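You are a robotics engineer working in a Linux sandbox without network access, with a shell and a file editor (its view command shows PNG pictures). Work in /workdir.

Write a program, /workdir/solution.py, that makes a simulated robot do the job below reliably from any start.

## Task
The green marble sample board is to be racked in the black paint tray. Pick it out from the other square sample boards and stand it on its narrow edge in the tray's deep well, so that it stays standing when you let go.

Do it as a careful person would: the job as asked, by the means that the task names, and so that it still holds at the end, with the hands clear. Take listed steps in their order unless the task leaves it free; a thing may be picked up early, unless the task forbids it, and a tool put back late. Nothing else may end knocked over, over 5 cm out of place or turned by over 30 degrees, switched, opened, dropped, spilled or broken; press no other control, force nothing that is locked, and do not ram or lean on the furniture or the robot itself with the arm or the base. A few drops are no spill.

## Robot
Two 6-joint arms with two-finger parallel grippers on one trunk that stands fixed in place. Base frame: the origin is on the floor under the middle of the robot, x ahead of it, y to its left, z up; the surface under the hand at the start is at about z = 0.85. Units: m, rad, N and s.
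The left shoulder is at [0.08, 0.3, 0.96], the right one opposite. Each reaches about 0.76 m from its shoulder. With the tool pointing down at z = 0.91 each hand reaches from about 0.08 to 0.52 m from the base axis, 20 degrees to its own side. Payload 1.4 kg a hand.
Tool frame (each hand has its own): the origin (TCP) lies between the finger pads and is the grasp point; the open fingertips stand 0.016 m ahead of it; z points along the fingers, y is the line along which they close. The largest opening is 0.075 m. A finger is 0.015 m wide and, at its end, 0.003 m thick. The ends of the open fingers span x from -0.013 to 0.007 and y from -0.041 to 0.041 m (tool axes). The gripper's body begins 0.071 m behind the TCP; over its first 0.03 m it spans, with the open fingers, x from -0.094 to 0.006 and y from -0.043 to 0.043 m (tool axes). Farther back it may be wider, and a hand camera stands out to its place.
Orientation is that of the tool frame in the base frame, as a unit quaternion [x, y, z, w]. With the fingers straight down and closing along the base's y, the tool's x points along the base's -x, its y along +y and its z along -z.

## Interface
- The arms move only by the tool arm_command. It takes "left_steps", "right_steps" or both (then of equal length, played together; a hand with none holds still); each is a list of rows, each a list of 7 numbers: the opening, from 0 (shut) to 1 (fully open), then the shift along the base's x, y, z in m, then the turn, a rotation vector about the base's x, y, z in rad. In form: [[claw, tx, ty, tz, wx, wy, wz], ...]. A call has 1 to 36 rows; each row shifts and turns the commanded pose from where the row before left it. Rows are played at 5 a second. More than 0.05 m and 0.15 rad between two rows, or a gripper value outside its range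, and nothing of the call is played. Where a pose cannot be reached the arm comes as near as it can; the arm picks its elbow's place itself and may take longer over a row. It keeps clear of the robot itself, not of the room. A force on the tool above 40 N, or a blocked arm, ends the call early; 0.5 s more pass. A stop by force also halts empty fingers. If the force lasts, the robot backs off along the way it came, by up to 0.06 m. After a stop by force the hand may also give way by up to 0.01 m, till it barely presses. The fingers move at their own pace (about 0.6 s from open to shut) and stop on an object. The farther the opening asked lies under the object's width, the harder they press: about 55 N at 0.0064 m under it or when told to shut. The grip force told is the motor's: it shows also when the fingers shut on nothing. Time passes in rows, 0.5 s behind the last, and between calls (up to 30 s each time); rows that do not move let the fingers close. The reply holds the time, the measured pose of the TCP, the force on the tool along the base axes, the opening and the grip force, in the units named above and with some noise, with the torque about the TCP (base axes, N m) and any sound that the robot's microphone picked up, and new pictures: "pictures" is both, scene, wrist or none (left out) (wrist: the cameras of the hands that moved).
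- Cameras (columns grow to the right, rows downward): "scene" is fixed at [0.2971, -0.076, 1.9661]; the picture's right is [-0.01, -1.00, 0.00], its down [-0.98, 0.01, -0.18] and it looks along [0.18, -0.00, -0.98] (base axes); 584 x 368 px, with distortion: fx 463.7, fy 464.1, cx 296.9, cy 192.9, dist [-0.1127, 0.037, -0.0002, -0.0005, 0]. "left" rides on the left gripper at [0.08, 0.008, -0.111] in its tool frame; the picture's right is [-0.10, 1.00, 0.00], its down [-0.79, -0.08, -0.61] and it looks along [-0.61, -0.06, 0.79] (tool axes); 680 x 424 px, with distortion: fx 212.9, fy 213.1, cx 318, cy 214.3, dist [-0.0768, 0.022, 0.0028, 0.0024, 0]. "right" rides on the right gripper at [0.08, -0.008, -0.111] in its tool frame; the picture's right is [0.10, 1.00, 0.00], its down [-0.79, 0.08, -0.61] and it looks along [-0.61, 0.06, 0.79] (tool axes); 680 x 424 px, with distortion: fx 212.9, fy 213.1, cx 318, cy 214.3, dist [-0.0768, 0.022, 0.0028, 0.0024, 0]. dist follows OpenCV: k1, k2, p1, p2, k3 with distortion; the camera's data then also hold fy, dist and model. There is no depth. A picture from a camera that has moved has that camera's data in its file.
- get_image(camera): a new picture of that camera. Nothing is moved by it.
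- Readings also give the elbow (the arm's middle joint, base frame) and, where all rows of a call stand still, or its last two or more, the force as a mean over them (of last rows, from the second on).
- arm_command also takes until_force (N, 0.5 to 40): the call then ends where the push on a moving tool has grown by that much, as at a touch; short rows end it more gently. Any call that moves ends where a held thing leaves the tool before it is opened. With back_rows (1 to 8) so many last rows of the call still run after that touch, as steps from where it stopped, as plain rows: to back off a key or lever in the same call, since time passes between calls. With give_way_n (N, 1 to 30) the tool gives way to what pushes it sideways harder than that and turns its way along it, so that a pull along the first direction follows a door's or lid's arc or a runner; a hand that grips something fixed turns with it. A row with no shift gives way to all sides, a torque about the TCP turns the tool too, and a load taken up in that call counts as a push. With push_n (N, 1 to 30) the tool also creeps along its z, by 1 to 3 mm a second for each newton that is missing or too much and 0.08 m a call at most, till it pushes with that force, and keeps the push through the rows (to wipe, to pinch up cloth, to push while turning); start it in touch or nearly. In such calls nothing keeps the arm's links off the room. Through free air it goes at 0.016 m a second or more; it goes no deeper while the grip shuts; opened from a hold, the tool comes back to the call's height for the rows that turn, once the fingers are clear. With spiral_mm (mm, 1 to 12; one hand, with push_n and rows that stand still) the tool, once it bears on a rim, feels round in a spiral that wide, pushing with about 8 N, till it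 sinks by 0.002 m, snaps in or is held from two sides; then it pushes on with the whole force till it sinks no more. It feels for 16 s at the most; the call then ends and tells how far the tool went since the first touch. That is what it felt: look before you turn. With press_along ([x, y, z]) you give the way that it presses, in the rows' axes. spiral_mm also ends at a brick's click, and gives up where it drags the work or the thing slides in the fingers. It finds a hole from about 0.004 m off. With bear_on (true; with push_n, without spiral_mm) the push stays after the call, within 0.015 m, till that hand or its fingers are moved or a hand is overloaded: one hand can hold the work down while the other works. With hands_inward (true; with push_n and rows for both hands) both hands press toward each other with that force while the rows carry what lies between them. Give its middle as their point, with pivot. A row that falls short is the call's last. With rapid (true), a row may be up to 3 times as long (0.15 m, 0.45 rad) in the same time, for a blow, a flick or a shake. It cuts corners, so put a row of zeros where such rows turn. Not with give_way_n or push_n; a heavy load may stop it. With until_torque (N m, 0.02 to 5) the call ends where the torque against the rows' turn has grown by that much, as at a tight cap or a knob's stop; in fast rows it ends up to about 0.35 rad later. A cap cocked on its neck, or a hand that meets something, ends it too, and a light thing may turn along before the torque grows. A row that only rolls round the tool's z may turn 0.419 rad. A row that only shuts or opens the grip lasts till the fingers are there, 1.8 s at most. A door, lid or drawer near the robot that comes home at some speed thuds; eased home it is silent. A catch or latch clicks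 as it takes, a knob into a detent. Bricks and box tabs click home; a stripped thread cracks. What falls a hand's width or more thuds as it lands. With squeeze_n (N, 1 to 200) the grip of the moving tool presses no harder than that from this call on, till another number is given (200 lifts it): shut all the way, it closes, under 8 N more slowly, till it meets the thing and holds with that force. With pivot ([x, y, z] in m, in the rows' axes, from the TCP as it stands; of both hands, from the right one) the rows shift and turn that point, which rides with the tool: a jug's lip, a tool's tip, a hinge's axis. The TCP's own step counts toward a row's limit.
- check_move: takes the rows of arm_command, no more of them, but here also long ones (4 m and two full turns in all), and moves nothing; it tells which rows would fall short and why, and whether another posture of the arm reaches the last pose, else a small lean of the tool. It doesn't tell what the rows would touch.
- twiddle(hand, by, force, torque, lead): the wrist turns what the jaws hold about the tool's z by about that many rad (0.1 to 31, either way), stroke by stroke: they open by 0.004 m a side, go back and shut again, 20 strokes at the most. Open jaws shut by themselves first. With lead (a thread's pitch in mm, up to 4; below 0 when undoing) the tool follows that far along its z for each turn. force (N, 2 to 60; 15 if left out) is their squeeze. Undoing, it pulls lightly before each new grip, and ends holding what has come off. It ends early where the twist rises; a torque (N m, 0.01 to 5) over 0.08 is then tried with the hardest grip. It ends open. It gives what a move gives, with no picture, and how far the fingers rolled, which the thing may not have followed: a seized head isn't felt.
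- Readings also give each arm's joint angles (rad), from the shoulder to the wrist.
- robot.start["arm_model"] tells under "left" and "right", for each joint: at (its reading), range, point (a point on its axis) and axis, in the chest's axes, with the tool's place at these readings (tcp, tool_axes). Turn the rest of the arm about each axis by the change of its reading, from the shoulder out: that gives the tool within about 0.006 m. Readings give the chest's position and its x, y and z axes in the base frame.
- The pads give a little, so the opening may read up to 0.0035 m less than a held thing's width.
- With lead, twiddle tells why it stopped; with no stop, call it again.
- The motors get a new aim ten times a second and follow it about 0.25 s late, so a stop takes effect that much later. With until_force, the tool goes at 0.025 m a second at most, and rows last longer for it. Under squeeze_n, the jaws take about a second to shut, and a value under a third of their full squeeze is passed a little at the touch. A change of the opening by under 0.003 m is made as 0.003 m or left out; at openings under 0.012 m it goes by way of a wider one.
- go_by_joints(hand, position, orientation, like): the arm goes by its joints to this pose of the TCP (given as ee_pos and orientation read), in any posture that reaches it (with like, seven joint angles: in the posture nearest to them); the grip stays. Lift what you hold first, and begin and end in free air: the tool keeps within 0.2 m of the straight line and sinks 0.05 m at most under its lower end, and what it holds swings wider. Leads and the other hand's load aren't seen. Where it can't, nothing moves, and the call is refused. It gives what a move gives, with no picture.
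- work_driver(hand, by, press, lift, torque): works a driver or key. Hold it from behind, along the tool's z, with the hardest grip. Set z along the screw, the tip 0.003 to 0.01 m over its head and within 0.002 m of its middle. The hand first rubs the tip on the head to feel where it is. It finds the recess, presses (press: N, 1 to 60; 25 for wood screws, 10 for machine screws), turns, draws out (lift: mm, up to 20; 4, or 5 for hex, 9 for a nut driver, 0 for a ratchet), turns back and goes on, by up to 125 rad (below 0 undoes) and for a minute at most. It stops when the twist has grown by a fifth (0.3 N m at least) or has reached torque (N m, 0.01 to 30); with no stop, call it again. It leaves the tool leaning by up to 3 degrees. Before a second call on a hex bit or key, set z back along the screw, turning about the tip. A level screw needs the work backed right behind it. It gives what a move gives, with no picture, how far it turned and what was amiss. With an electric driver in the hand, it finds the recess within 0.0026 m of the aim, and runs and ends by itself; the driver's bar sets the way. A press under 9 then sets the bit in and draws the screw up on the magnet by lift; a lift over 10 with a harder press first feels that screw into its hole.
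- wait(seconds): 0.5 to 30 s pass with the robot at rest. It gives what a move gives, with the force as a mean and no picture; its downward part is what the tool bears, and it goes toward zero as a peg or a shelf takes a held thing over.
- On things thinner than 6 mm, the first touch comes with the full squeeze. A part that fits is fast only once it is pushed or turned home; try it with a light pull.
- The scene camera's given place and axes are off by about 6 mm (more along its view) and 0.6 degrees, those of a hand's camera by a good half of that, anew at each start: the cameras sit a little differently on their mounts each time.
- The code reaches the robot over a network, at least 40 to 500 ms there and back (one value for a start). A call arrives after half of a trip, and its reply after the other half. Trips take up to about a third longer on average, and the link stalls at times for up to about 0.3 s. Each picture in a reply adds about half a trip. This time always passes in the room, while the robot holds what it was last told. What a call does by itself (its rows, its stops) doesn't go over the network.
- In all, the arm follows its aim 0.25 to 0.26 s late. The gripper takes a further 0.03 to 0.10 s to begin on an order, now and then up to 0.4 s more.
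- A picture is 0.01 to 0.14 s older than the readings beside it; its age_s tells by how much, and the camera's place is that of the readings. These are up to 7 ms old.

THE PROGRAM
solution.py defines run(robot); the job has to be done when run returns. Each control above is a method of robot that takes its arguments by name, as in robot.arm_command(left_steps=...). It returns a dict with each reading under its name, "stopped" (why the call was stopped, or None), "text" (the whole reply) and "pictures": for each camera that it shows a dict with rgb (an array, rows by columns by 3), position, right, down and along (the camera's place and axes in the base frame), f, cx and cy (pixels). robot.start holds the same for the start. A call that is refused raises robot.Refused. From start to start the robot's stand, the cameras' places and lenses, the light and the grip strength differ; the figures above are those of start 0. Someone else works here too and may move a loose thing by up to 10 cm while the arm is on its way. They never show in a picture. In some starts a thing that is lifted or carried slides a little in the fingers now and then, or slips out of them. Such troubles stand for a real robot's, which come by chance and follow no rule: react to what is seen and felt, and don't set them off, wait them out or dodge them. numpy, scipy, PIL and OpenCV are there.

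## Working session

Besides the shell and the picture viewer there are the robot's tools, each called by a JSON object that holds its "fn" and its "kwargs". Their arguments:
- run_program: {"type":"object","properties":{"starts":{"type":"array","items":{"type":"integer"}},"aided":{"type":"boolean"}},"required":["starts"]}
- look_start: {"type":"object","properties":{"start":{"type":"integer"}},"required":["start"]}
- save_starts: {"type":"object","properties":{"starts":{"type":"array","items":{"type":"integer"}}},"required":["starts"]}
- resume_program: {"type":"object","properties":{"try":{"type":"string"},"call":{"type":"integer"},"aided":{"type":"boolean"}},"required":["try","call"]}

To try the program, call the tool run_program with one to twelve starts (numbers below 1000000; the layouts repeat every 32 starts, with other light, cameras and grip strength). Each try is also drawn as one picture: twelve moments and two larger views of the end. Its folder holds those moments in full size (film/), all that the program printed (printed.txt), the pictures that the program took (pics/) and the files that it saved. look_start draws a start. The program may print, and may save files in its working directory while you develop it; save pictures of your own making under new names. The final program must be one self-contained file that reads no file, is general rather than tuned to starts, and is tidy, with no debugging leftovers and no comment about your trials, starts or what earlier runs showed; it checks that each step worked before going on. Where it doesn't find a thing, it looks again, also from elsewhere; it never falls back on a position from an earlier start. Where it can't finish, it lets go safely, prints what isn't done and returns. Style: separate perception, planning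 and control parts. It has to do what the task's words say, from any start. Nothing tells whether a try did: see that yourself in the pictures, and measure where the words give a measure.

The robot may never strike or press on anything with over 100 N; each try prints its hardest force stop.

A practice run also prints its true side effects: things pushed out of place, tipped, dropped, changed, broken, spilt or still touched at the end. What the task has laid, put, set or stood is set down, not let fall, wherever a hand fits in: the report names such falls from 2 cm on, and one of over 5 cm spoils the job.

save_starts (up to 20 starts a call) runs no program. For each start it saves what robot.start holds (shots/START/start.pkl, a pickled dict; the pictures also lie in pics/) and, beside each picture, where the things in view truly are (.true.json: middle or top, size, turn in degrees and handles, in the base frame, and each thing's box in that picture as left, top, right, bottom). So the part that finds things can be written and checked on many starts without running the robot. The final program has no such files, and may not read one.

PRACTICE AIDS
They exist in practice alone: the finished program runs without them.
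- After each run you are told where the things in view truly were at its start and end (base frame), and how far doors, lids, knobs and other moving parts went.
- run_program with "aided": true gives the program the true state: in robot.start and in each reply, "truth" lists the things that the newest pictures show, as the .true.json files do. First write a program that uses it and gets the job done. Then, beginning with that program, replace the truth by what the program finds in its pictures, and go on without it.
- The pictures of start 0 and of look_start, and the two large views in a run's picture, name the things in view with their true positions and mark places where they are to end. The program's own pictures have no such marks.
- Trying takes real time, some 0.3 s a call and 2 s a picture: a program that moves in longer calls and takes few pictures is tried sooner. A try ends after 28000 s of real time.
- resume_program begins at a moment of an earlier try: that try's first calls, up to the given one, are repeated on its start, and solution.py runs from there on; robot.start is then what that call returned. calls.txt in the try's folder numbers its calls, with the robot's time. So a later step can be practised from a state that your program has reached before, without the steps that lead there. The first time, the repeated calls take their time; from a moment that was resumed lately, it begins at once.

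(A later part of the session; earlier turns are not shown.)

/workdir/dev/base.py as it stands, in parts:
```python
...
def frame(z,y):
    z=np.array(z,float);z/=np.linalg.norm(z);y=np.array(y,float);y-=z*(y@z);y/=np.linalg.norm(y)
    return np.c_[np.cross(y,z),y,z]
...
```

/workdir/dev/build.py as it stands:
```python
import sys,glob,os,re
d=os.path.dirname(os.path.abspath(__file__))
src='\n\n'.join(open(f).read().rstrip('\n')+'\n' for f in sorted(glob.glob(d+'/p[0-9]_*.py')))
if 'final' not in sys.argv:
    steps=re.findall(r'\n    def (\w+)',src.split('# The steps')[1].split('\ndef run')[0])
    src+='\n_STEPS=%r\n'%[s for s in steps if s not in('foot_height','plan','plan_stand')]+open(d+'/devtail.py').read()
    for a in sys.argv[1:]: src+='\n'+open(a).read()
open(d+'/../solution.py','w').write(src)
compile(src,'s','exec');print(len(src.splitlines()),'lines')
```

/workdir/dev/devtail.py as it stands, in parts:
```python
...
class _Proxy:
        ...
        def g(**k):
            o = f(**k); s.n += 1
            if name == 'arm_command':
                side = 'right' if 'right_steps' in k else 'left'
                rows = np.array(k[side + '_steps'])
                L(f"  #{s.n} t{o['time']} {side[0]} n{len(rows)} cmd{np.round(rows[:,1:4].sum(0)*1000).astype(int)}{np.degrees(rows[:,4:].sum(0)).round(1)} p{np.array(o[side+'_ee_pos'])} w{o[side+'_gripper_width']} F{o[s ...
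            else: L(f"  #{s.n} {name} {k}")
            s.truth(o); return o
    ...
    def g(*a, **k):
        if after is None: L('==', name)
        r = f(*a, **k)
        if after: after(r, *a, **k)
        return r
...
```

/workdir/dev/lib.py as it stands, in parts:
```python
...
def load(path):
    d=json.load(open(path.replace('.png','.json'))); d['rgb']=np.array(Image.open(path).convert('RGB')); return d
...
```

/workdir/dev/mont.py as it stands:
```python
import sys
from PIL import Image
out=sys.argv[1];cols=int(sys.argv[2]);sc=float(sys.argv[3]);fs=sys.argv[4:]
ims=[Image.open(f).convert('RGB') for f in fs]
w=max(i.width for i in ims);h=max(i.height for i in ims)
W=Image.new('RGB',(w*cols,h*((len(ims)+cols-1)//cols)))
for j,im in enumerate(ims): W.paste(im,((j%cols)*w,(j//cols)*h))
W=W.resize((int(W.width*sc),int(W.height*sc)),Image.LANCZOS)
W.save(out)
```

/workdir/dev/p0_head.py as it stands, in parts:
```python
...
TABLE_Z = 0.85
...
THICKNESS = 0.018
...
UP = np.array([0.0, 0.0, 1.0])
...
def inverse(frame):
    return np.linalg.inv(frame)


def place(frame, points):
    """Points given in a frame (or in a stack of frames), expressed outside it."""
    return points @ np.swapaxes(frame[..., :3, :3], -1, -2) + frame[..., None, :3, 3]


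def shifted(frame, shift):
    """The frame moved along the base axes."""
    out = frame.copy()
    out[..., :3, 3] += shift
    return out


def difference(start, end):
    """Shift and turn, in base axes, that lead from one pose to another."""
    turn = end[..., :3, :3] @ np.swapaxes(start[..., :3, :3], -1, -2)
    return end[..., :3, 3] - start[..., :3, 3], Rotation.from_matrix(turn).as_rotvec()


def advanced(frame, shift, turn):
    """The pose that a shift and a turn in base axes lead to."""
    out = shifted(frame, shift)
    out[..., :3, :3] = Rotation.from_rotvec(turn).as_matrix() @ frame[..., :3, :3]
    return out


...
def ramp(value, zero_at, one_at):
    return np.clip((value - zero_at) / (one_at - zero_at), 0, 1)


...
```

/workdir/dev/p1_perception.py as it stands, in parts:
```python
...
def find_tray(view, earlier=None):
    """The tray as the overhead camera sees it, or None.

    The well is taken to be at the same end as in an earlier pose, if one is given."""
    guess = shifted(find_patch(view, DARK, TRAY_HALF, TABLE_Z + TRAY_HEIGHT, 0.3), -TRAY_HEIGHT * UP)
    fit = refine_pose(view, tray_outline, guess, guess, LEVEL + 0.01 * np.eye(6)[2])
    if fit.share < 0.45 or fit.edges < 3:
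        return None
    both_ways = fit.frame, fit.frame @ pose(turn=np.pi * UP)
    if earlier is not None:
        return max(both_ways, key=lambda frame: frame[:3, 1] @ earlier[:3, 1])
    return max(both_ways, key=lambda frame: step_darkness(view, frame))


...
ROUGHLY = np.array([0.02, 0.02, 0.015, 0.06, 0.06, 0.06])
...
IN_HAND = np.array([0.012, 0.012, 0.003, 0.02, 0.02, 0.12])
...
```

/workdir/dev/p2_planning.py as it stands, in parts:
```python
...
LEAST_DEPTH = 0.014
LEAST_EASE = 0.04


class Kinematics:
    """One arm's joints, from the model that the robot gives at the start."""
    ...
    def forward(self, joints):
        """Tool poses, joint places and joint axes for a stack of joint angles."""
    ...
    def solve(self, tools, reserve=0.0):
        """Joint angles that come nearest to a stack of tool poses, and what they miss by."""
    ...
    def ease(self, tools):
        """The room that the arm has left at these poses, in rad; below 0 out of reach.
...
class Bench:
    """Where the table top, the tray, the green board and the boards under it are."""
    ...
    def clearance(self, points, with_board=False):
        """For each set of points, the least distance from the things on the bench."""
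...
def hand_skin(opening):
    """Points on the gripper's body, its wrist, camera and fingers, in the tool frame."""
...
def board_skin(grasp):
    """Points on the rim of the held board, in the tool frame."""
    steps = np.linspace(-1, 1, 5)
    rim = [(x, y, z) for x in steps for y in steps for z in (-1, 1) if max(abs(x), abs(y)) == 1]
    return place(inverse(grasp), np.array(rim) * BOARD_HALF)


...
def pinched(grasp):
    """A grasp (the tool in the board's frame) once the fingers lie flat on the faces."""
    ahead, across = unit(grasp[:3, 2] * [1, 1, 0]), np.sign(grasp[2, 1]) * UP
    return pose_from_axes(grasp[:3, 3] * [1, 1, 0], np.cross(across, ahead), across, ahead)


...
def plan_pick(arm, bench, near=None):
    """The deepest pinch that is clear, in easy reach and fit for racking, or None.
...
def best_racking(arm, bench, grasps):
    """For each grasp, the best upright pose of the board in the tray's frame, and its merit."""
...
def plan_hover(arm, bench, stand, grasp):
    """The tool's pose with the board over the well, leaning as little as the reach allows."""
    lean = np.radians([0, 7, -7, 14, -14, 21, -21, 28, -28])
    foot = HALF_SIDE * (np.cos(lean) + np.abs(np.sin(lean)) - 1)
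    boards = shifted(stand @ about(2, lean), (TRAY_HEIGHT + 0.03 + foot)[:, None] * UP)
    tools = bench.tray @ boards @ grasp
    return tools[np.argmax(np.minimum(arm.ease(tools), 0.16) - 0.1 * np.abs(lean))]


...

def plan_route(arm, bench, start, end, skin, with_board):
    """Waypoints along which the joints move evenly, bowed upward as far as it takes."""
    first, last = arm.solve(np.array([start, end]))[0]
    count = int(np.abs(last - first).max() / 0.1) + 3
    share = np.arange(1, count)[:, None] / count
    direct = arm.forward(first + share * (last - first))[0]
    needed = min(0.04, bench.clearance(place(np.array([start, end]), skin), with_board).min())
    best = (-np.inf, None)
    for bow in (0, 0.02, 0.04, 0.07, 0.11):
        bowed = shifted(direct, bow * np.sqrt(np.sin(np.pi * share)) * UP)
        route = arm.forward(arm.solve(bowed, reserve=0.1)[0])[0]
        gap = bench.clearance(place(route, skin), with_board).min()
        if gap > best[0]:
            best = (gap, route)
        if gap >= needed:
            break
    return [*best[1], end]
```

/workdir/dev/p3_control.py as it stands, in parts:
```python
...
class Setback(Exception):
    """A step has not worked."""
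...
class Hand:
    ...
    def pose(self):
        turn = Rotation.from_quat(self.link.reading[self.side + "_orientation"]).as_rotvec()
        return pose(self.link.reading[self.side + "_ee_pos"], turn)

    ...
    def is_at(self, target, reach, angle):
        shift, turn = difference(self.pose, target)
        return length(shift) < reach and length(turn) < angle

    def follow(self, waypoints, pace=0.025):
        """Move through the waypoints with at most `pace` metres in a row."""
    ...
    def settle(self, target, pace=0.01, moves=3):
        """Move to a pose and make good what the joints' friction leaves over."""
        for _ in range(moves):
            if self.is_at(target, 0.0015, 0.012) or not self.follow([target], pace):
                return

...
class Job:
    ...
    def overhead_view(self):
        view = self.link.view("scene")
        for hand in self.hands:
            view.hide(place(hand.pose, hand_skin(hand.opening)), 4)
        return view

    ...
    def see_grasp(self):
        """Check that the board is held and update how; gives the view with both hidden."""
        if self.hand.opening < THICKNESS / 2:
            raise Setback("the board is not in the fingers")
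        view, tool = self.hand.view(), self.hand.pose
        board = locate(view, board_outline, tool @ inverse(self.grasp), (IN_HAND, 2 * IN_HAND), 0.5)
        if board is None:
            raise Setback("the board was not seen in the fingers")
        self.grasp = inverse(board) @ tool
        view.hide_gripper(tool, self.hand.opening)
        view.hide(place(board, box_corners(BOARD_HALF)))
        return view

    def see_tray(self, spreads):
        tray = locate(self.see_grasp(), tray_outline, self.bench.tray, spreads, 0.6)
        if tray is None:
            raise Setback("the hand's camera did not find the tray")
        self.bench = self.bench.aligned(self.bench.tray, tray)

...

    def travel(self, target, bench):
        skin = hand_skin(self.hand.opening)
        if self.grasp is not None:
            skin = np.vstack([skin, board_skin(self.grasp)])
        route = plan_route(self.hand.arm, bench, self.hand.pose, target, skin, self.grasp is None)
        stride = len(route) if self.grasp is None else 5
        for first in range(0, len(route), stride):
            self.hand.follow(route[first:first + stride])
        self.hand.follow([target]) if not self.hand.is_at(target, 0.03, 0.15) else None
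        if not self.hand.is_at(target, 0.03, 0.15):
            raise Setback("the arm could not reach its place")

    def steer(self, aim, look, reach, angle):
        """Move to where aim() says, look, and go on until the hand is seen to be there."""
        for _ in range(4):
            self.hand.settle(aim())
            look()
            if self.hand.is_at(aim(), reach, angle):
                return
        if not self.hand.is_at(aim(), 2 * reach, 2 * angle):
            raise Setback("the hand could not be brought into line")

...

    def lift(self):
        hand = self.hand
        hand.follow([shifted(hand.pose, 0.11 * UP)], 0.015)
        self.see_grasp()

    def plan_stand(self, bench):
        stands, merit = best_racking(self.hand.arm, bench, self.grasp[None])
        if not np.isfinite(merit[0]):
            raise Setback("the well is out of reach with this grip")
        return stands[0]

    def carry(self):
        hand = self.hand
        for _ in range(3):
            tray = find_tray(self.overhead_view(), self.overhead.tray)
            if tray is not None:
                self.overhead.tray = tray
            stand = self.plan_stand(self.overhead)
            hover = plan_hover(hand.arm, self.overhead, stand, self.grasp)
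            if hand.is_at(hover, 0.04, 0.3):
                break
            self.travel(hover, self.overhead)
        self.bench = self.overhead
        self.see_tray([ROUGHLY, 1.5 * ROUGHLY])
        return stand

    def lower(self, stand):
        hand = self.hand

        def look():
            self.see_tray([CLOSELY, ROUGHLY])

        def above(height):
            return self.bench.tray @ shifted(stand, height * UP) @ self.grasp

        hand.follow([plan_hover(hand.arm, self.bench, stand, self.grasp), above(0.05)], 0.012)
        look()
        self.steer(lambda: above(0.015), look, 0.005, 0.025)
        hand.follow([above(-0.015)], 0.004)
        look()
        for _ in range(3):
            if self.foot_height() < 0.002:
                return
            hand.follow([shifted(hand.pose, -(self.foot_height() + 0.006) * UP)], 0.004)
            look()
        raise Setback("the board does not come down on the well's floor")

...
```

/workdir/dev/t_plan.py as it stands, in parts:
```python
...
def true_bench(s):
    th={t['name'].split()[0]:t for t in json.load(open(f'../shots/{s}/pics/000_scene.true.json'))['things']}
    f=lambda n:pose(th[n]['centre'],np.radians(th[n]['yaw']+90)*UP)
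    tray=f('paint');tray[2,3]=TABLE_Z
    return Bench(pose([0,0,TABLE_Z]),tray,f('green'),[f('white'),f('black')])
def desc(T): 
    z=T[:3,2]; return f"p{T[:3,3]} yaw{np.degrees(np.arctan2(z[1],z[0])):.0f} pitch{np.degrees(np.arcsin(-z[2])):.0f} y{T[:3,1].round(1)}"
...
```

View /workdir/runs/011_start9/film.png

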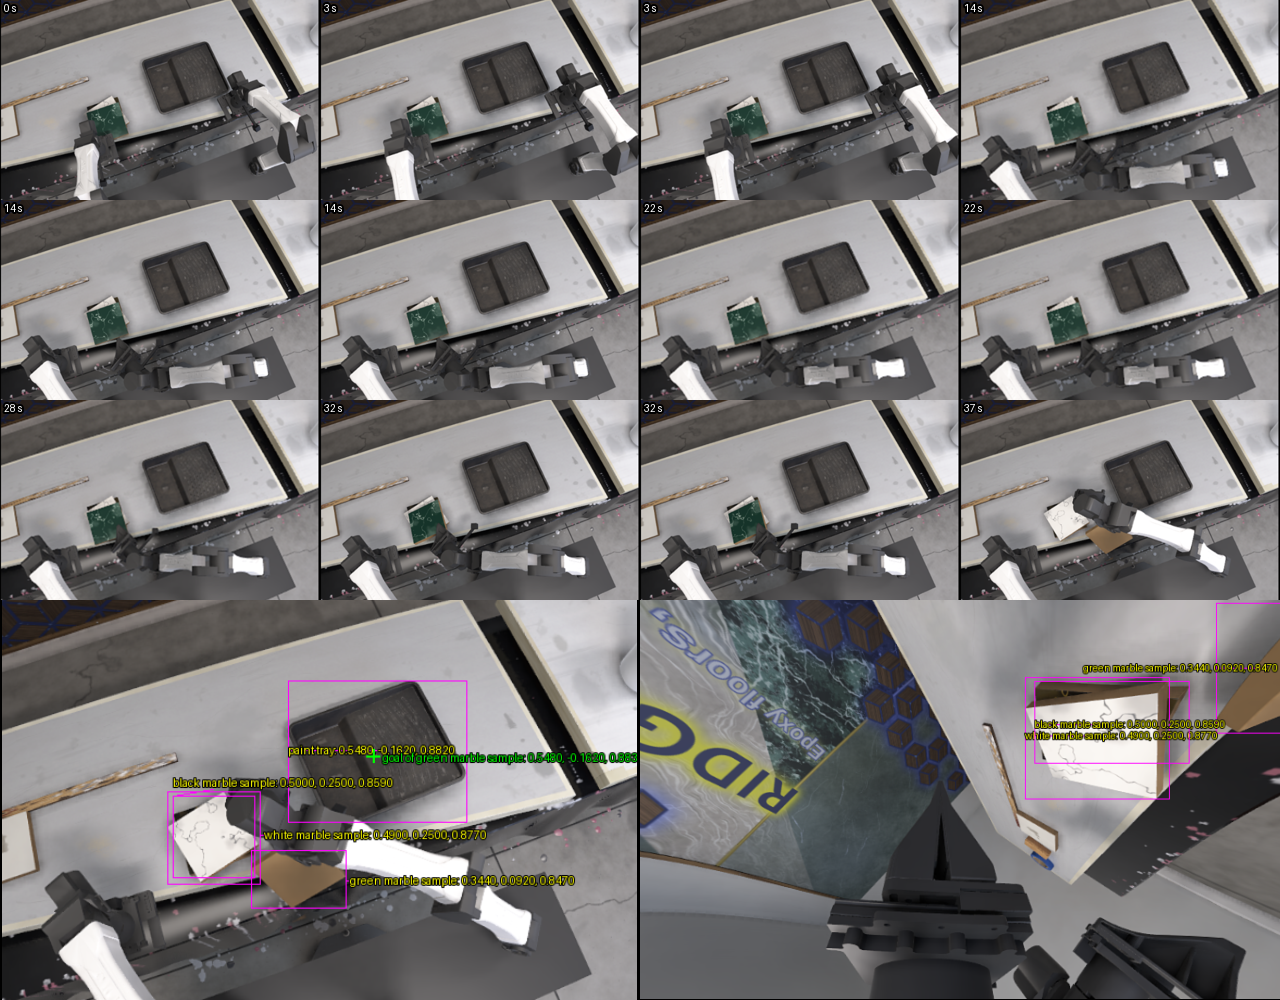

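```bash
cd /workdir; python3 dev/mont.py pics/a.png 2 1.0 $(ls runs/011_start0/pics/*right.png | tail -2); grep -h "grip_force\|grasp" runs/011_start{0,2,6,11}/log.txt | cut -c1-60; sed -n '/== lift/,/== release/p' runs/011_start6/log.txt | grep -v "fit \|get_im\|grasp" | cut -c1-150
```

```text
    grasp [-52 -55   3]r[-80.8  48.  -47.6] depth 0.0305 boa
    grasp [-50 -56   1]r[-81.   48.3 -48.1] depth 0.0288 boa
    grasp [-50 -59   1]r[-81.4  47.9 -47.5] depth 0.0267 boa
    grasp [-51 -59   1]r[-81.5  47.5 -47.1] depth 0.0265 boa
    grasp [-50 -59   1]r[-81.3  47.7 -47.5] depth 0.0266 boa
    grasp [-50 -59   1]r[-81.3  47.7 -47.4] depth 0.0268 boa
    grasp [-50 -59   1]r[-81.3  47.7 -47.3] depth 0.0266 boa
    grasp [-50 -58   1]r[-81.2  47.5 -47.3] depth 0.0271 boa
    grasp [-51 -53  -2]r[-78.5  54.7 -54.5] depth 0.0300 boa
    grasp [-57 -59  -3]r[-82.4  44.6 -45.1] depth 0.0267 boa
    grasp [-57 -59  -2]r[-82.6  44.7 -45.1] depth 0.0267 boa
    grasp [-58 -55  -1]r[-81.5  46.5 -46.7] depth 0.0295 boa
    grasp [-56 -60  -2]r[-82.1  44.8 -45. ] depth 0.0266 boa
    grasp [-57 -56  -2]r[-81.5  46.2 -46.6] depth 0.0299 boa
    grasp [-57 -55  -2]r[-81.4  46.3 -46.9] depth 0.0298 boa
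    grasp [-57 -56  -1]r[-81.6  46.1 -46.5] depth 0.0300 boa
    grasp [-55 -54   0]r[-79.8  49.6 -48.8] depth 0.0313 boa
    grasp [-56 -59   1]r[-80.3  47.2 -47.1] depth 0.0263 boa
    grasp [-56 -59   0]r[-80.3  47.2 -47. ] depth 0.0266 boa
    grasp [-56 -59   1]r[-80.   47.5 -47.2] depth 0.0265 boa
    grasp [-56 -59   0]r[-80.8  46.7 -46.5] depth 0.0264 boa
== lift
  #20 t33.9 r n8 cmd[  0   0 110][0. 0. 0.] p[0.3523 0.0984 0.9948] w0.0178 F[0.2, -0.3, -8.2] 
      T green [0.409, 0.148, 0.961] -88.0 17 [0.923, 0.999]
== carry
    scene tray [ 517 -256  846]r[ 0.  -0.   0.7]
  #23 t36.5 r n5 cmd[ 76 -36  38][ 12.6  15.2 -11.4] p[0.4252 0.0607 1.0403] w0.0178 F[1.0, 2.1, -1.8] 
      T green [0.494, 0.097, 1.0] -108.0 31 [0.953, 1.046]
  #24 t38.1 r n5 cmd[ 51 -65  11][ 13.7  15.5 -14.9] p[ 0.4736 -0.004   1.0546] w0.0178 F[-5.5, -6.8, -7.0] 
      T green [0.543, 0.019, 1.008] -127.0 51 [0.937, 1.078]
  #25 t39.7 r n5 cmd[ 11 -80  14][ 15.6  14.4 -19.6] p[ 0.4844 -0.0843  1.0718] w0.0178 F[1.9, 2.1, -0.9] 
      T green [0.55, -0.075, 1.017] -152.0 70 [0.936, 1.097]
  #26 t41.3 r n5 cmd[-27 -75   0][ 15.9  13.9 -24.6] p[ 0.462  -0.1545  1.0719] w0.0178 F[10.0, 4.2, 3.5] 
      T green [0.514, -0.161, 1.002] -180.0 87 [0.919, 1.086]
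      T green [0.513, -0.161, 1.002] -180.0 87 [0.919, 1.086]
    scene tray [ 512 -251  858]r[-0.  -0.   0.6]
    tray [ 505 -241  856]r[ 2.1 -2.  -0.8] board in tray [ 15  88 150] tilts [-81.6  -7.8   3. ] foot 0.0611
== lower
  #29 t44.4 r n7 cmd[-22   7 -29][ 3.  -7.8 -0.6] p[ 0.435  -0.1518  1.0429] w0.0178 F[5.5, 1.7, 0.0] 
      T green [0.494, -0.157, 0.978] 180.0 90 [0.903, 1.054]
    tray [ 503 -239  858]r[ 2.2 -2.  -0.5] board in tray [ -5  91 126] tilts [-88.8  -1.1   0.4] foot 0.0456
  #31 t46.3 r n4 cmd[  5   5 -33][ 0.4 -1.2  0.6] p[ 0.4396 -0.1474  1.0108] w0.0178 F[3.1, 2.2, -0.4] 
      T green [0.499, -0.152, 0.947] -180.0 90 [0.871, 1.024]
    tray [ 502 -240  858]r[ 2.3 -1.9 -0.4] board in tray [ 0 97 96] tilts [-87.6   2.4   0. ] foot 0.0138
  #33 t47.7 r n1 cmd[ 3 -1  1][0.  2.4 0. ] p[ 0.439  -0.1484  1.014 ] w0.0178 F[-5.6, -2.5, -4.5] 
      T green [0.497, -0.151, 0.951] -180.0 90 [0.875, 1.026]
  #34 t48.5 r n1 cmd[ 3  0 -3][-0.2  1.3  0.1] p[ 0.444  -0.1486  1.0114] w0.0178 F[-3.4, -0.6, -4.1] 
      T green [0.501, -0.151, 0.947] -180.0 90 [0.87, 1.023]
  #35 t49.3 r n1 cmd[-2  0  0][-0.2  0.1  0.3] p[ 0.4426 -0.1475  1.0115] w0.0178 F[2.0, 1.1, -1.7] 
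      T green [0.5, -0.152, 0.946] -180.0 90 [0.869, 1.023]
    tray [ 502 -241  857]r[ 2.2 -1.9 -0.5] board in tray [ 2 98 94] tilts [-87.7  -2.3  -0.1] foot 0.0119
  #37 t50.6 r n1 cmd[-4 -1 -2][-0.1 -2.2 -0.5] p[ 0.4386 -0.1496  1.004 ] w0.0178 F[2.0, -0.3, -2.3] 
      T green [0.497, -0.155, 0.939] -180.0 90 [0.864, 1.015]
  #38 t51.4 r n1 cmd[0 1 5][ 0.2 -1.4 -0.2] p[ 0.4383 -0.1484  1.0103] w0.0178 F[1.5, -0.1, -2.0] 
      T green [0.498, -0.153, 0.947] -180.0 90 [0.87, 1.023]
    tray [ 502 -240  858]r[ 2.3 -2.  -0.5] board in tray [-1 96 95] tilts [-87.8   2.2  -0. ] foot 0.0135
  #40 t52.8 r n1 cmd[3 0 1][-0.   2.2 -0.1] p[ 0.4406 -0.1485  1.0169] w0.0178 F[-5.3, -2.1, -6.0] 
      T green [0.499, -0.152, 0.954] -180.0 90 [0.878, 1.029]
  #41 t53.6 r n1 cmd[ 1  0 -6][0.  1.2 0.1] p[ 0.4418 -0.1478  1.0094] w0.0178 F[-6.5, -2.2, -5.8] 
      T green [0.498, -0.151, 0.945] -180.0 90 [0.868, 1.022]
  #42 t54.4 r n1 cmd[0 0 2][ 0.3 -0.3  0.3] p[ 0.4415 -0.1475  1.0096] w0.0178 F[-1.9, -1.1, -5.1] 
      T green [0.498, -0.15, 0.945] -180.0 90 [0.868, 1.022]
    tray [ 502 -243  857]r[ 2.3 -1.9 -0.7] board in tray [-2 99 93] tilts [-89.9   0.    0.1] foot 0.0142
  #44 t57.0 r n8 cmd[  3  -2 -29][ 0.1  0.  -0.2] p[ 0.4486 -0.1464  0.9924] w0.0178 F[4.2, 3.9, 4.1] 
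      T green [0.507, -0.149, 0.929] -180.0 91 [0.854, 1.004]
    tray [ 502 -243  856]r[ 2.3 -1.8 -0.7] board in tray [  7 100  78] tilts [-88.6   1.3  -0.5] foot -0.0031
== release
```

View /workdir/pics/a.png

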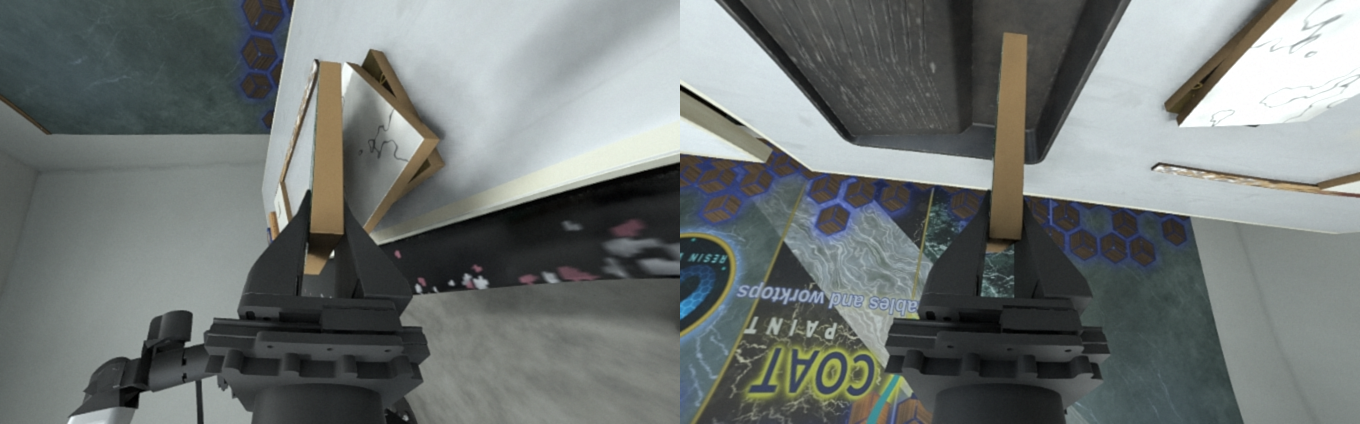

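```bash
cd /workdir; python3 - <<'EOF'
import re,glob,json,numpy as np
for d in sorted(glob.glob('runs/01[01]_start*')):
    L=open(d+'/log.txt').read().splitlines();T={};step='';o={}
    for l in L:
        if l.startswith('=='): step=l[3:]
        m=re.match(r'\s+T (\w+) (\[.*?\]) (\S+) (\S+) (\[.*\])',l)
        if m: T[m.group(1)]=np.array(json.loads(m.group(2)))*1000; 
        if m and m.group(1)=='green': foot=json.loads(m.group(5))[0];tilt=m.group(4)
        v=lambda k:np.array(re.search(k+r' \[(.*?)\]',l).group(1).split(),float)
        if l.startswith('    board') and step=='grip': o['grip']=v('board')-T['green']
        if l.startswith('    grasp') and step=='lift': o['lift']=v('board')-T['green'];o['foot']=(foot,tilt)
        if l.startswith('    tray') and step=='carry': o['tray']=v('tray')-T['paint']+[0,0,32]
        if l.startswith('    scene tray') and step=='attempt': o['scene']=v('tray')-T['paint']+[0,0,32]
    print(d[5:],*[f'{k}{np.round(x).astype(int) if k!="foot" else x}' for k,x in o.items()])
EOF
```

```text
010_start4 scene[-2  5  2] grip[ 19   3 -17] lift[ 14   1 -14] foot(0.908, '19') tray[ -5  -6 -13]
011_start0 scene[ 3 -2  5] grip[-6  2  9] lift[-6  2 14] foot(0.89, '21')
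011_start1 scene[18 18 -3] grip[-13   1  21] lift[-13   2  25] foot(0.907, '18') tray[16  2 19]
011_start10 scene[-9 -2 10] grip[ 6  9 -2] lift[4 6 1] foot(0.895, '20') tray[ 8  2 -4]
011_start11 scene[ 5  3 -1] grip[ 9  4 -3] lift[ 9  1 -1] foot(0.904, '20') tray[ 3 -5 -2]
011_start12 scene[-11  -2  -8] grip[1 3 1] lift[2 2 2] foot(0.917, '18') tray[ 0  6 -1]
011_start2 scene[-7 -2 -2] grip[ 6  7 -2] lift[4 4 2] foot(0.891, '20') tray[ 5 -6  1]
011_start3 scene[-4 -2  0] grip[12  6 -3] lift[11  5 -1] foot(0.904, '19') tray[ 2 -1 -8]
011_start5 scene[ 2 19 -3] grip[ 23   4 -13] lift[ 23   2 -13] foot(0.928, '16') tray[  3 -19  -7]
011_start6 scene[12 -1  9] grip[-8  3 17] lift[-8  4 20] foot(0.923, '17') tray[5 9 6]
011_start7 scene[ 2 -1 16] grip[5 6 5] lift[5 7 7] foot(0.901, '20') tray[ 7 -7  4]
011_start8 scene[-10  -1  13] grip[-6 12 16] lift[-5 12 19] foot(0.913, '18') tray[ 9 11  4]
011_start9 scene[ 1 -1  0] grip[ 8  0 -8] lift[ 6 -3 -4] foot(0.89, '20')
```

```bash
cd /workdir/dev; python3 - <<'EOF'
s=open('p2_planning.py').read()
i=s.index('def plan_route')
s=s[:i]+'''def joint_path(arm, start, end):
    """Tool poses between two others, along which the joints move evenly."""
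    first, last = arm.solve(np.array([start, end]))[0]
    return arm.forward(np.linspace(first, last, int(np.abs(last - first).max() / 0.1) + 3))[0]


def carry_path(start, end, grasp):
    """Tool poses that take the board in from the table's edge, across, and only then upright."""
    first = start @ inverse(grasp)
    shift, turn = difference(first, end @ inverse(grasp))
    share = np.linspace(0, 1, 19)[:, None]
    boards = advanced(np.tile(first, (len(share), 1, 1)), shift * [1, 1, 0] * ramp(share, 0, np.array([0.3, 0.8, 1])),
                      turn * ramp(share, 0.4, 1))
    return boards @ grasp


def made_clear(arm, bench, path, skin, with_board):
    """The poses of a path, brought within reach and raised until they clear the bench."""
    rises = np.arange(0, 0.16, 0.005)[:, None] * UP
    for _ in range(2):
        raised = shifted(np.repeat(path[:, None], len(rises), axis=1), rises)
        gaps = np.minimum(bench.clearance(place(raised, skin), with_board), CLEARANCE)
        path = raised[np.arange(len(path)), np.argmax(gaps, axis=1)]
        path = arm.forward(arm.solve(path, reserve=0.08)[0])[0]
    return path
'''
s=s.replace("LEAST_EASE = 0.04","LEAST_EASE = 0.04\nCLEARANCE = 0.03").replace("TRAY_HEIGHT + 0.03 + foot","TRAY_HEIGHT + CLEARANCE + foot")
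open('p2_planning.py','w').write(s)
s=open('p1_perception.py').read()
s=s.replace("    both_ways = fit.frame, fit.frame @ pose(turn=np.pi * UP)","    tray = shifted(fit.frame, (TABLE_Z - fit.frame[2, 3]) * UP)\n    both_ways = tray, tray @ pose(turn=np.pi * UP)")
open('p1_perception.py','w').write(s)
s=open('p3_control.py').read()
i=s.index('    def travel');j=s.index('    def steer')
s=s[:i]+'''    def travel(self, target, bench):
        hand = self.hand
        path = joint_path(hand.arm, hand.pose, target)
        hand.follow([*made_clear(hand.arm, bench, path, hand_skin(hand.opening), True), target], 0.03)
        if not hand.is_at(target, 0.03, 0.15):
            raise Setback("the arm could not reach its place")

'''+s[j:]
i=s.index('    def lift');j=s.index('    def plan_stand')
s=s[:i]+'''    def lift(self):
        hand = self.hand
        target = shifted(hand.pose, CLEARANCE * UP)
        hand.follow([shifted(target, CLEARANCE * UP)], 0.012)
        hand.settle(target, moves=1)
        self.see_grasp()

'''+s[j:]
i=s.index('    def carry');j=s.index('    def lower')
s=s[:i]+'''    def carry(self):
        hand = self.hand
        level = (self.bench.board[2, 3] - self.overhead.board[2, 3]) * UP
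        skin = np.vstack([hand_skin(THICKNESS), board_skin(self.grasp)])
        for _ in range(3):
            tray = find_tray(self.overhead_view(), self.overhead.tray)
            if tray is not None:
                self.overhead.tray = tray
            self.bench = Bench(shifted(self.overhead.table, level), shifted(self.overhead.tray, level),
                               self.bench.board, self.bench.others)
            stand = self.plan_stand(self.bench)
            hover = plan_hover(hand.arm, self.bench, stand, self.grasp)
            if hand.is_at(hover, 0.04, 0.3):
                break
            path = made_clear(hand.arm, self.bench, carry_path(hand.pose, hover, self.grasp), skin, False)
            for part in np.array_split(path, 3):
                hand.follow(list(part))
        self.see_tray([ROUGHLY, 1.5 * ROUGHLY])
        return stand

'''+s[j:]
s=s.replace("(IN_HAND, 2 * IN_HAND), 0.5)","(IN_HAND, 2 * IN_HAND), 0.35)").replace("look, 0.005, 0.025)","look, 0.006, 0.045)")
open('p3_control.py','w').write(s)
EOF
cat > t_carry.py <<'EOF'
from t_plan import *
for s in (0,2,5):
    st=pickle.load(open(f'../shots/{s}/start.pkl','rb'));arm=Kinematics(st,'right');b=true_bench(s)
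    p=plan_pick(arm,b);g=pinched(p.grasp);stand,m=best_racking(arm,b,g[None]);H=plan_hover(arm,b,stand[0],g)
    skin=np.vstack([hand_skin(THICKNESS),board_skin(g)])
    t0=time.time();path=made_clear(arm,b,carry_path(shifted(b.board@p.grasp,0.04*UP),H,g),skin,False);print(s,time.time()-t0)
    for T,e in list(zip(path,arm.ease(path)))[::2]: print('  ',desc(T),e.round(2),(T@inverse(g))[:3,3],b.clearance(place(T,skin)).round(3))
EOF
python3 t_carry.py; python3 build.py
```

```text
0 0.04218316078186035
   p[0.46  0.045 0.964] yaw30 pitch13 y[-0.2 -0.1 -1. ] 0.57 [0.508 0.099 0.948] 0.03
   p[0.494 0.003 0.964] yaw30 pitch13 y[-0.2 -0.1 -1. ] 0.54 [0.542 0.057 0.948] 0.03
   p[ 0.528 -0.04   0.959] yaw30 pitch13 y[-0.2 -0.1 -1. ] 0.51 [0.576 0.015 0.943] 0.032
   p[ 0.552 -0.082  0.974] yaw30 pitch13 y[-0.2 -0.1 -1. ] 0.48 [ 0.6   -0.027  0.958] 0.03
   p[ 0.548 -0.12   0.988] yaw26 pitch14 y[-0.3 -0.  -1. ] 0.6 [ 0.6   -0.069  0.973] 0.031
   p[ 0.539 -0.152  1.017] yaw17 pitch18 y[-0.4  0.3 -0.9] 0.92 [ 0.6   -0.111  1.003] 0.034
   p[ 0.533 -0.182  1.04 ] yaw9 pitch25 y[-0.4  0.6 -0.7] 1.11 [ 0.6   -0.153  1.023] 0.032
   p[ 0.531 -0.213  1.061] yaw3 pitch34 y[-0.4  0.8 -0.5] 1.16 [ 0.6   -0.196  1.038] 0.034
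   p[ 0.533 -0.211  1.07 ] yaw-1 pitch43 y[-0.2  0.9 -0.2] 0.79 [ 0.6   -0.204  1.038] 0.031
   p[ 0.539 -0.204  1.076] yaw-0 pitch53 y[ 0.  1. -0.] 0.4 [ 0.6   -0.204  1.033] 0.034
2 0.039780378341674805
   p[0.41  0.195 0.964] yaw30 pitch13 y[-0.2 -0.1 -1. ] 0.58 [0.458 0.249 0.948] 0.03
   p[0.444 0.153 0.964] yaw30 pitch13 y[-0.2 -0.1 -1. ] 0.58 [0.492 0.207 0.948] 0.03
   p[0.478 0.11  0.959] yaw30 pitch13 y[-0.2 -0.1 -1. ] 0.55 [0.526 0.165 0.943] 0.032
   p[0.502 0.068 0.974] yaw30 pitch13 y[-0.2 -0.1 -1. ] 0.57 [0.55  0.123 0.958] 0.03
   p[0.498 0.03  0.988] yaw26 pitch14 y[-0.3 -0.  -1. ] 0.7 [0.55  0.081 0.973] 0.031
   p[ 0.489 -0.002  1.017] yaw17 pitch18 y[-0.4  0.3 -0.9] 1.04 [0.55  0.039 1.003] 0.034
   p[ 0.483 -0.032  1.04 ] yaw9 pitch25 y[-0.4  0.6 -0.7] 0.97 [ 0.55  -0.003  1.023] 0.032
   p[ 0.481 -0.063  1.061] yaw3 pitch34 y[-0.4  0.8 -0.5] 1.0 [ 0.55  -0.046  1.038] 0.034
   p[ 0.483 -0.061  1.07 ] yaw-1 pitch43 y[-0.2  0.9 -0.2] 0.63 [ 0.55  -0.054  1.038] 0.031
   p[ 0.489 -0.054  1.076] yaw0 pitch53 y[-0.  1.  0.] 0.22 [ 0.55  -0.054  1.033] 0.034
5 0.04172706604003906
   p[0.362 0.046 0.964] yaw20 pitch13 y[-0.2 -0.1 -1. ] 0.6 [0.408 0.099 0.95 ] 0.033
   p[0.396 0.004 0.964] yaw20 pitch13 y[-0.2 -0.1 -1. ] 0.59 [0.442 0.057 0.95 ] 0.033
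   p[ 0.43  -0.038  0.959] yaw20 pitch13 y[-0.2 -0.1 -1. ] 0.55 [0.476 0.015 0.945] 0.035
   p[ 0.454 -0.081  0.969] yaw20 pitch13 y[-0.2 -0.1 -1. ] 0.57 [ 0.5   -0.027  0.955] 0.03
   p[ 0.45  -0.119  0.993] yaw16 pitch15 y[-0.3  0.  -1. ] 0.56 [ 0.5   -0.069  0.98 ] 0.034
   p[ 0.441 -0.151  1.017] yaw7 pitch22 y[-0.4  0.3 -0.9] 0.72 [ 0.5   -0.111  1.005] 0.033
   p[ 0.435 -0.182  1.04 ] yaw0 pitch31 y[-0.4  0.6 -0.7] 0.97 [ 0.5   -0.153  1.025] 0.032
   p[ 0.433 -0.212  1.062] yaw-4 pitch42 y[-0.4  0.8 -0.5] 0.88 [ 0.5   -0.196  1.04 ] 0.035
   p[ 0.435 -0.211  1.071] yaw-5 pitch52 y[-0.2  0.9 -0.2] 0.55 [ 0.5   -0.204  1.04 ] 0.033
   p[ 0.44  -0.204  1.071] yaw-0 pitch63 y[0. 1. 0.] 0.29 [ 0.5   -0.204  1.03 ] 0.031
1102 lines
```

{"fn": "run_program", "kwargs": {"starts": [0,9,32,33,34,35,36,37,38,39,40,41], "aided": true}}

```text
start 0: the program ran to its end; ended at 55 s after 37 calls; force stops 0; side effects: none; picture: runs/012_start0/film.png
truly, at the start (base frame, m): green marble sample middle [0.51, 0.1, 0.895], turned -90.0 degrees; paint tray middle [0.6, -0.3, 0.882], turned -90.0 degrees; white marble sample middle [0.54, 0.1, 0.877], turned -75.0 degrees; black marble sample middle [0.55, 0.1, 0.859], turned -90.0 degrees; long stirring stick middle [0.77, 0.4, 0.854], turned -90.0 degrees; rough sample board middle [0.68, 0.59, 0.859], turned -90.0 degrees
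truly, at the end (base frame, m): green marble sample middle [0.549, -0.287, 0.929], turned -179.0 degrees; paint tray middle [0.553, -0.386, 0.882], turned -90.0 degrees; white marble sample middle [0.54, 0.1, 0.877], turned -75.0 degrees; black marble sample middle [0.55, 0.1, 0.859], turned -90.0 degrees

start 9: the program ran to its end; ended at 55 s after 39 calls; force stops 0; side effects: none; picture: runs/012_start9/film.png
truly, at the start (base frame, m): green marble sample middle [0.46, 0.25, 0.895], turned -90.0 degrees; paint tray middle [0.55, -0.15, 0.882], turned -90.0 degrees; white marble sample middle [0.49, 0.25, 0.877], turned -75.0 degrees; black marble sample middle [0.5, 0.25, 0.859], turned -90.0 degrees
truly, at the end (base frame, m): green marble sample middle [0.549, -0.05, 0.929], turned 180.0 degrees; paint tray middle [0.551, -0.15, 0.882], turned -90.0 degrees; white marble sample middle [0.49, 0.25, 0.877], turned -75.0 degrees; black marble sample middle [0.5, 0.25, 0.859], turned -90.0 degrees

start 32: the program ran to its end; ended at 64 s after 39 calls; force stops 0; side effects: none; picture: runs/012_start32/film.png
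truly, at the start (base frame, m): green marble sample middle [0.51, 0.1, 0.895], turned -90.0 degrees; paint tray middle [0.6, -0.3, 0.882], turned -90.0 degrees; white marble sample middle [0.54, 0.1, 0.877], turned -75.0 degrees; black marble sample middle [0.55, 0.1, 0.859], turned -90.0 degrees; long stirring stick middle [0.77, 0.4, 0.854], turned -90.0 degrees; rough sample board middle [0.68, 0.59, 0.859], turned -90.0 degrees
truly, at the end (base frame, m): green marble sample middle [0.6, -0.199, 0.929], turned -179.0 degrees; paint tray middle [0.6, -0.3, 0.882], turned -90.0 degrees; white marble sample middle [0.54, 0.1, 0.877], turned -75.0 degrees; black marble sample middle [0.55, 0.1, 0.859], turned -90.0 degrees

start 33: the program ran to its end; ended at 59 s after 42 calls; force stops 0; side effects: none; picture: runs/012_start33/film.png
truly, at the start (base frame, m): green marble sample middle [0.41, 0.2, 0.895], turned -90.0 degrees; paint tray middle [0.5, -0.2, 0.882], turned -90.0 degrees; white marble sample middle [0.44, 0.2, 0.877], turned -75.0 degrees; black marble sample middle [0.45, 0.2, 0.859], turned -90.0 degrees; long stirring stick middle [0.67, 0.5, 0.854], turned -90.0 degrees; rough sample board middle [0.58, 0.69, 0.859], turned -90.0 degrees
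truly, at the end (base frame, m): green marble sample middle [0.476, -0.107, 0.929], turned -168.0 degrees; paint tray middle [0.5, -0.2, 0.882], turned -90.0 degrees; white marble sample middle [0.442, 0.2, 0.877], turned -74.0 degrees; black marble sample middle [0.45, 0.2, 0.859], turned -90.0 degrees; long stirring stick middle [0.67, 0.5, 0.854], turned -90.0 degrees; rough sample board middle [0.58, 0.69, 0.859], turned -90.0 degrees

start 34: the program ran to its end; ended at 55 s after 39 calls; force stops 0; side effects: none; picture: runs/012_start34/film.png
truly, at the start (base frame, m): green marble sample middle [0.46, 0.25, 0.895], turned -90.0 degrees; paint tray middle [0.55, -0.15, 0.882], turned -90.0 degrees; white marble sample middle [0.49, 0.25, 0.877], turned -75.0 degrees; black marble sample middle [0.5, 0.25, 0.859], turned -90.0 degrees
truly, at the end (base frame, m): green marble sample middle [0.523, -0.053, 0.929], turned -179.0 degrees; paint tray middle [0.55, -0.15, 0.882], turned -90.0 degrees; white marble sample middle [0.49, 0.25, 0.877], turned -75.0 degrees; black marble sample middle [0.5, 0.25, 0.859], turned -90.0 degrees

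start 35: the program ran to its end; ended at 55 s after 38 calls; force stops 0; side effects: none; picture: runs/012_start35/film.png
truly, at the start (base frame, m): green marble sample middle [0.46, 0.15, 0.895], turned -90.0 degrees; paint tray middle [0.55, -0.25, 0.882], turned -90.0 degrees; white marble sample middle [0.49, 0.15, 0.877], turned -75.0 degrees; black marble sample middle [0.5, 0.15, 0.859], turned -90.0 degrees; long stirring stick middle [0.72, 0.45, 0.854], turned -90.0 degrees; rough sample board middle [0.63, 0.64, 0.859], turned -90.0 degrees
truly, at the end (base frame, m): green marble sample middle [0.546, -0.154, 0.929], turned 180.0 degrees; paint tray middle [0.55, -0.25, 0.882], turned -90.0 degrees; white marble sample middle [0.49, 0.15, 0.877], turned -75.0 degrees; black marble sample middle [0.5, 0.15, 0.859], turned -90.0 degrees; rough sample board middle [0.63, 0.64, 0.859], turned -90.0 degrees

start 36: the program ran to its end; ended at 62 s after 39 calls; force stops 0; side effects: none; picture: runs/012_start36/film.png
truly, at the start (base frame, m): green marble sample middle [0.46, 0.1, 0.895], turned -90.0 degrees; paint tray middle [0.55, -0.3, 0.882], turned -90.0 degrees; white marble sample middle [0.49, 0.1, 0.877], turned -75.0 degrees; black marble sample middle [0.5, 0.1, 0.859], turned -90.0 degrees; long stirring stick middle [0.72, 0.4, 0.854], turned -90.0 degrees; rough sample board middle [0.63, 0.59, 0.859], turned -90.0 degrees
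truly, at the end (base frame, m): green marble sample middle [0.546, -0.205, 0.929], turned 180.0 degrees; paint tray middle [0.55, -0.3, 0.882], turned -90.0 degrees; white marble sample middle [0.492, 0.1, 0.877], turned -74.0 degrees; black marble sample middle [0.5, 0.1, 0.859], turned -90.0 degrees; rough sample board middle [0.63, 0.59, 0.859], turned -90.0 degrees

start 37: the program ran to its end; ended at 54 s after 37 calls; force stops 0; side effects: none; picture: runs/012_start37/film.png
truly, at the start (base frame, m): green marble sample middle [0.41, 0.1, 0.895], turned -90.0 degrees; paint tray middle [0.5, -0.3, 0.882], turned -90.0 degrees; white marble sample middle [0.44, 0.1, 0.877], turned -75.0 degrees; black marble sample middle [0.45, 0.1, 0.859], turned -90.0 degrees; long stirring stick middle [0.67, 0.4, 0.854], turned -90.0 degrees; rough sample board middle [0.58, 0.59, 0.859], turned -90.0 degrees
truly, at the end (base frame, m): green marble sample middle [0.492, -0.205, 0.929], turned -180.0 degrees; paint tray middle [0.5, -0.3, 0.882], turned -90.0 degrees; white marble sample middle [0.44, 0.1, 0.877], turned -75.0 degrees; rough sample board middle [0.58, 0.59, 0.859], turned -90.0 degrees; black marble sample middle [0.45, 0.1, 0.859], turned -90.0 degrees; long stirring stick middle [0.67, 0.4, 0.854], turned -90.0 degrees

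start 38: the program ran to its end; ended at 55 s after 38 calls; force stops 0; side effects: none; picture: runs/012_start38/film.png
truly, at the start (base frame, m): green marble sample middle [0.41, 0.15, 0.895], turned -90.0 degrees; paint tray middle [0.5, -0.25, 0.882], turned -90.0 degrees; white marble sample middle [0.44, 0.15, 0.877], turned -75.0 degrees; black marble sample middle [0.45, 0.15, 0.859], turned -90.0 degrees; long stirring stick middle [0.67, 0.45, 0.854], turned -90.0 degrees; rough sample board middle [0.58, 0.64, 0.859], turned -90.0 degrees
truly, at the end (base frame, m): green marble sample middle [0.488, -0.078, 0.929], turned -169.0 degrees; paint tray middle [0.491, -0.175, 0.882], turned -90.0 degrees; white marble sample middle [0.441, 0.15, 0.877], turned -75.0 degrees; black marble sample middle [0.45, 0.15, 0.859], turned -90.0 degrees; rough sample board middle [0.58, 0.64, 0.859], turned -90.0 degrees; long stirring stick middle [0.67, 0.45, 0.854], turned -90.0 degrees

start 39: the program ran to its end; ended at 53 s after 43 calls; force stops 0; side effects: sample green is still touched; picture: runs/012_start39/film.png
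truly, at the start (base frame, m): green marble sample middle [0.51, 0.1, 0.895], turned -90.0 degrees; paint tray middle [0.6, -0.3, 0.882], turned -90.0 degrees; white marble sample middle [0.54, 0.1, 0.877], turned -75.0 degrees; black marble sample middle [0.55, 0.1, 0.859], turned -90.0 degrees; long stirring stick middle [0.77, 0.4, 0.854], turned -90.0 degrees; rough sample board middle [0.68, 0.59, 0.859], turned -90.0 degrees
truly, at the end (base frame, m): green marble sample middle [0.59, -0.203, 0.935], turned -180.0 degrees; paint tray middle [0.607, -0.3, 0.882], turned -91.0 degrees; white marble sample middle [0.54, 0.1, 0.877], turned -75.0 degrees; black marble sample middle [0.55, 0.1, 0.859], turned -90.0 degrees
Not done: the hand's camera did not find the tray

start 40: the program ran to its end; ended at 66 s after 44 calls; force stops 0; side effects: none; picture: runs/012_start40/film.png
truly, at the start (base frame, m): green marble sample middle [0.41, 0.2, 0.895], turned -90.0 degrees; paint tray middle [0.5, -0.2, 0.882], turned -90.0 degrees; white marble sample middle [0.44, 0.2, 0.877], turned -75.0 degrees; black marble sample middle [0.45, 0.2, 0.859], turned -90.0 degrees; long stirring stick middle [0.67, 0.5, 0.854], turned -90.0 degrees; rough sample board middle [0.58, 0.69, 0.859], turned -90.0 degrees
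truly, at the end (base frame, m): green marble sample middle [0.486, -0.1, 0.929], turned -180.0 degrees; paint tray middle [0.5, -0.2, 0.882], turned -90.0 degrees; white marble sample middle [0.44, 0.2, 0.877], turned -75.0 degrees; black marble sample middle [0.45, 0.2, 0.859], turned -90.0 degrees; long stirring stick middle [0.67, 0.5, 0.854], turned -90.0 degrees; rough sample board middle [0.58, 0.69, 0.859], turned -90.0 degrees

start 41: the program ran to its end; ended at 60 s after 39 calls; force stops 0; side effects: none; picture: runs/012_start41/film.png
truly, at the start (base frame, m): green marble sample middle [0.46, 0.25, 0.895], turned -90.0 degrees; paint tray middle [0.55, -0.15, 0.882], turned -90.0 degrees; white marble sample middle [0.49, 0.25, 0.877], turned -75.0 degrees; black marble sample middle [0.5, 0.25, 0.859], turned -90.0 degrees
truly, at the end (base frame, m): green marble sample middle [0.545, -0.053, 0.929], turned 180.0 degrees; paint tray middle [0.55, -0.15, 0.882], turned -90.0 degrees; white marble sample middle [0.49, 0.25, 0.877], turned -75.0 degrees; black marble sample middle [0.5, 0.25, 0.859], turned -90.0 degrees
```

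```bash
cd /workdir; python3 dev/summ.py 012
```

```text
012_start0 tips [[-32,-43,31],[-43,-49,-22]] depth [28, 27, 26, 26, 25] minshare 0.45 approach#6:paint moved [-48, -86, 0] yaw-90.0
012_start9 tips [[-31,-44,30],[-42,-50,-22]] depth [27, 27, 26, 25, 25] minshare 0.82 carry#26:right hand out of reach, app
012_start32 tips [[-33,-43,30],[-44,-49,-23]] depth [27, 28, 25, 25, 24] minshare 0.81
012_start33 tips [[-32,-46,34],[-43,-50,-19]] depth [28, 26, 25, 26, 26] minshare 0.66
012_start34 tips [[-31,-42,31],[-42,-48,-22]] depth [30, 27, 26, 26, 26] minshare 0.82 release#37:right hand out of reach, app
012_start35 tips [[-34,-42,30],[-44,-48,-22]] depth [31, 30, 30, 27, 27] minshare 0.78
012_start36 tips [[-34,-42,32],[-45,-48,-21]] depth [30, 26, 29, 28, 27] minshare 0.81 release#37:right hand out of reach, app
012_start37 tips [[-27,-44,35],[-39,-48,-18]] depth [27, 27, 24, 24, 25] minshare 0.75
012_start38 tips [[-29,-44,30],[-41,-49,-22]] depth [28, 26, 27, 26, 26] minshare 0.66 approach#6:paint moved [-11, 75, 0] yaw-90.0
012_start39 tips [[-32,-44,31],[-42,-50,-22]] depth [29, 28, 27, 26, 26, 26, 26, 27] minshare 0.72 carry#27:right hand out of reach, app lower#43:!! setback the hand's camera did not find the tray
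012_start40 tips [[-30,-44,31],[-42,-48,-21]] depth [25, 26, 29, 29, 28, 28] minshare 0.67
012_start41 tips [[-31,-43,32],[-42,-49,-21]] depth [26, 27, 25, 26, 25] minshare 0.8 carry#26:right hand out of reach, app
```

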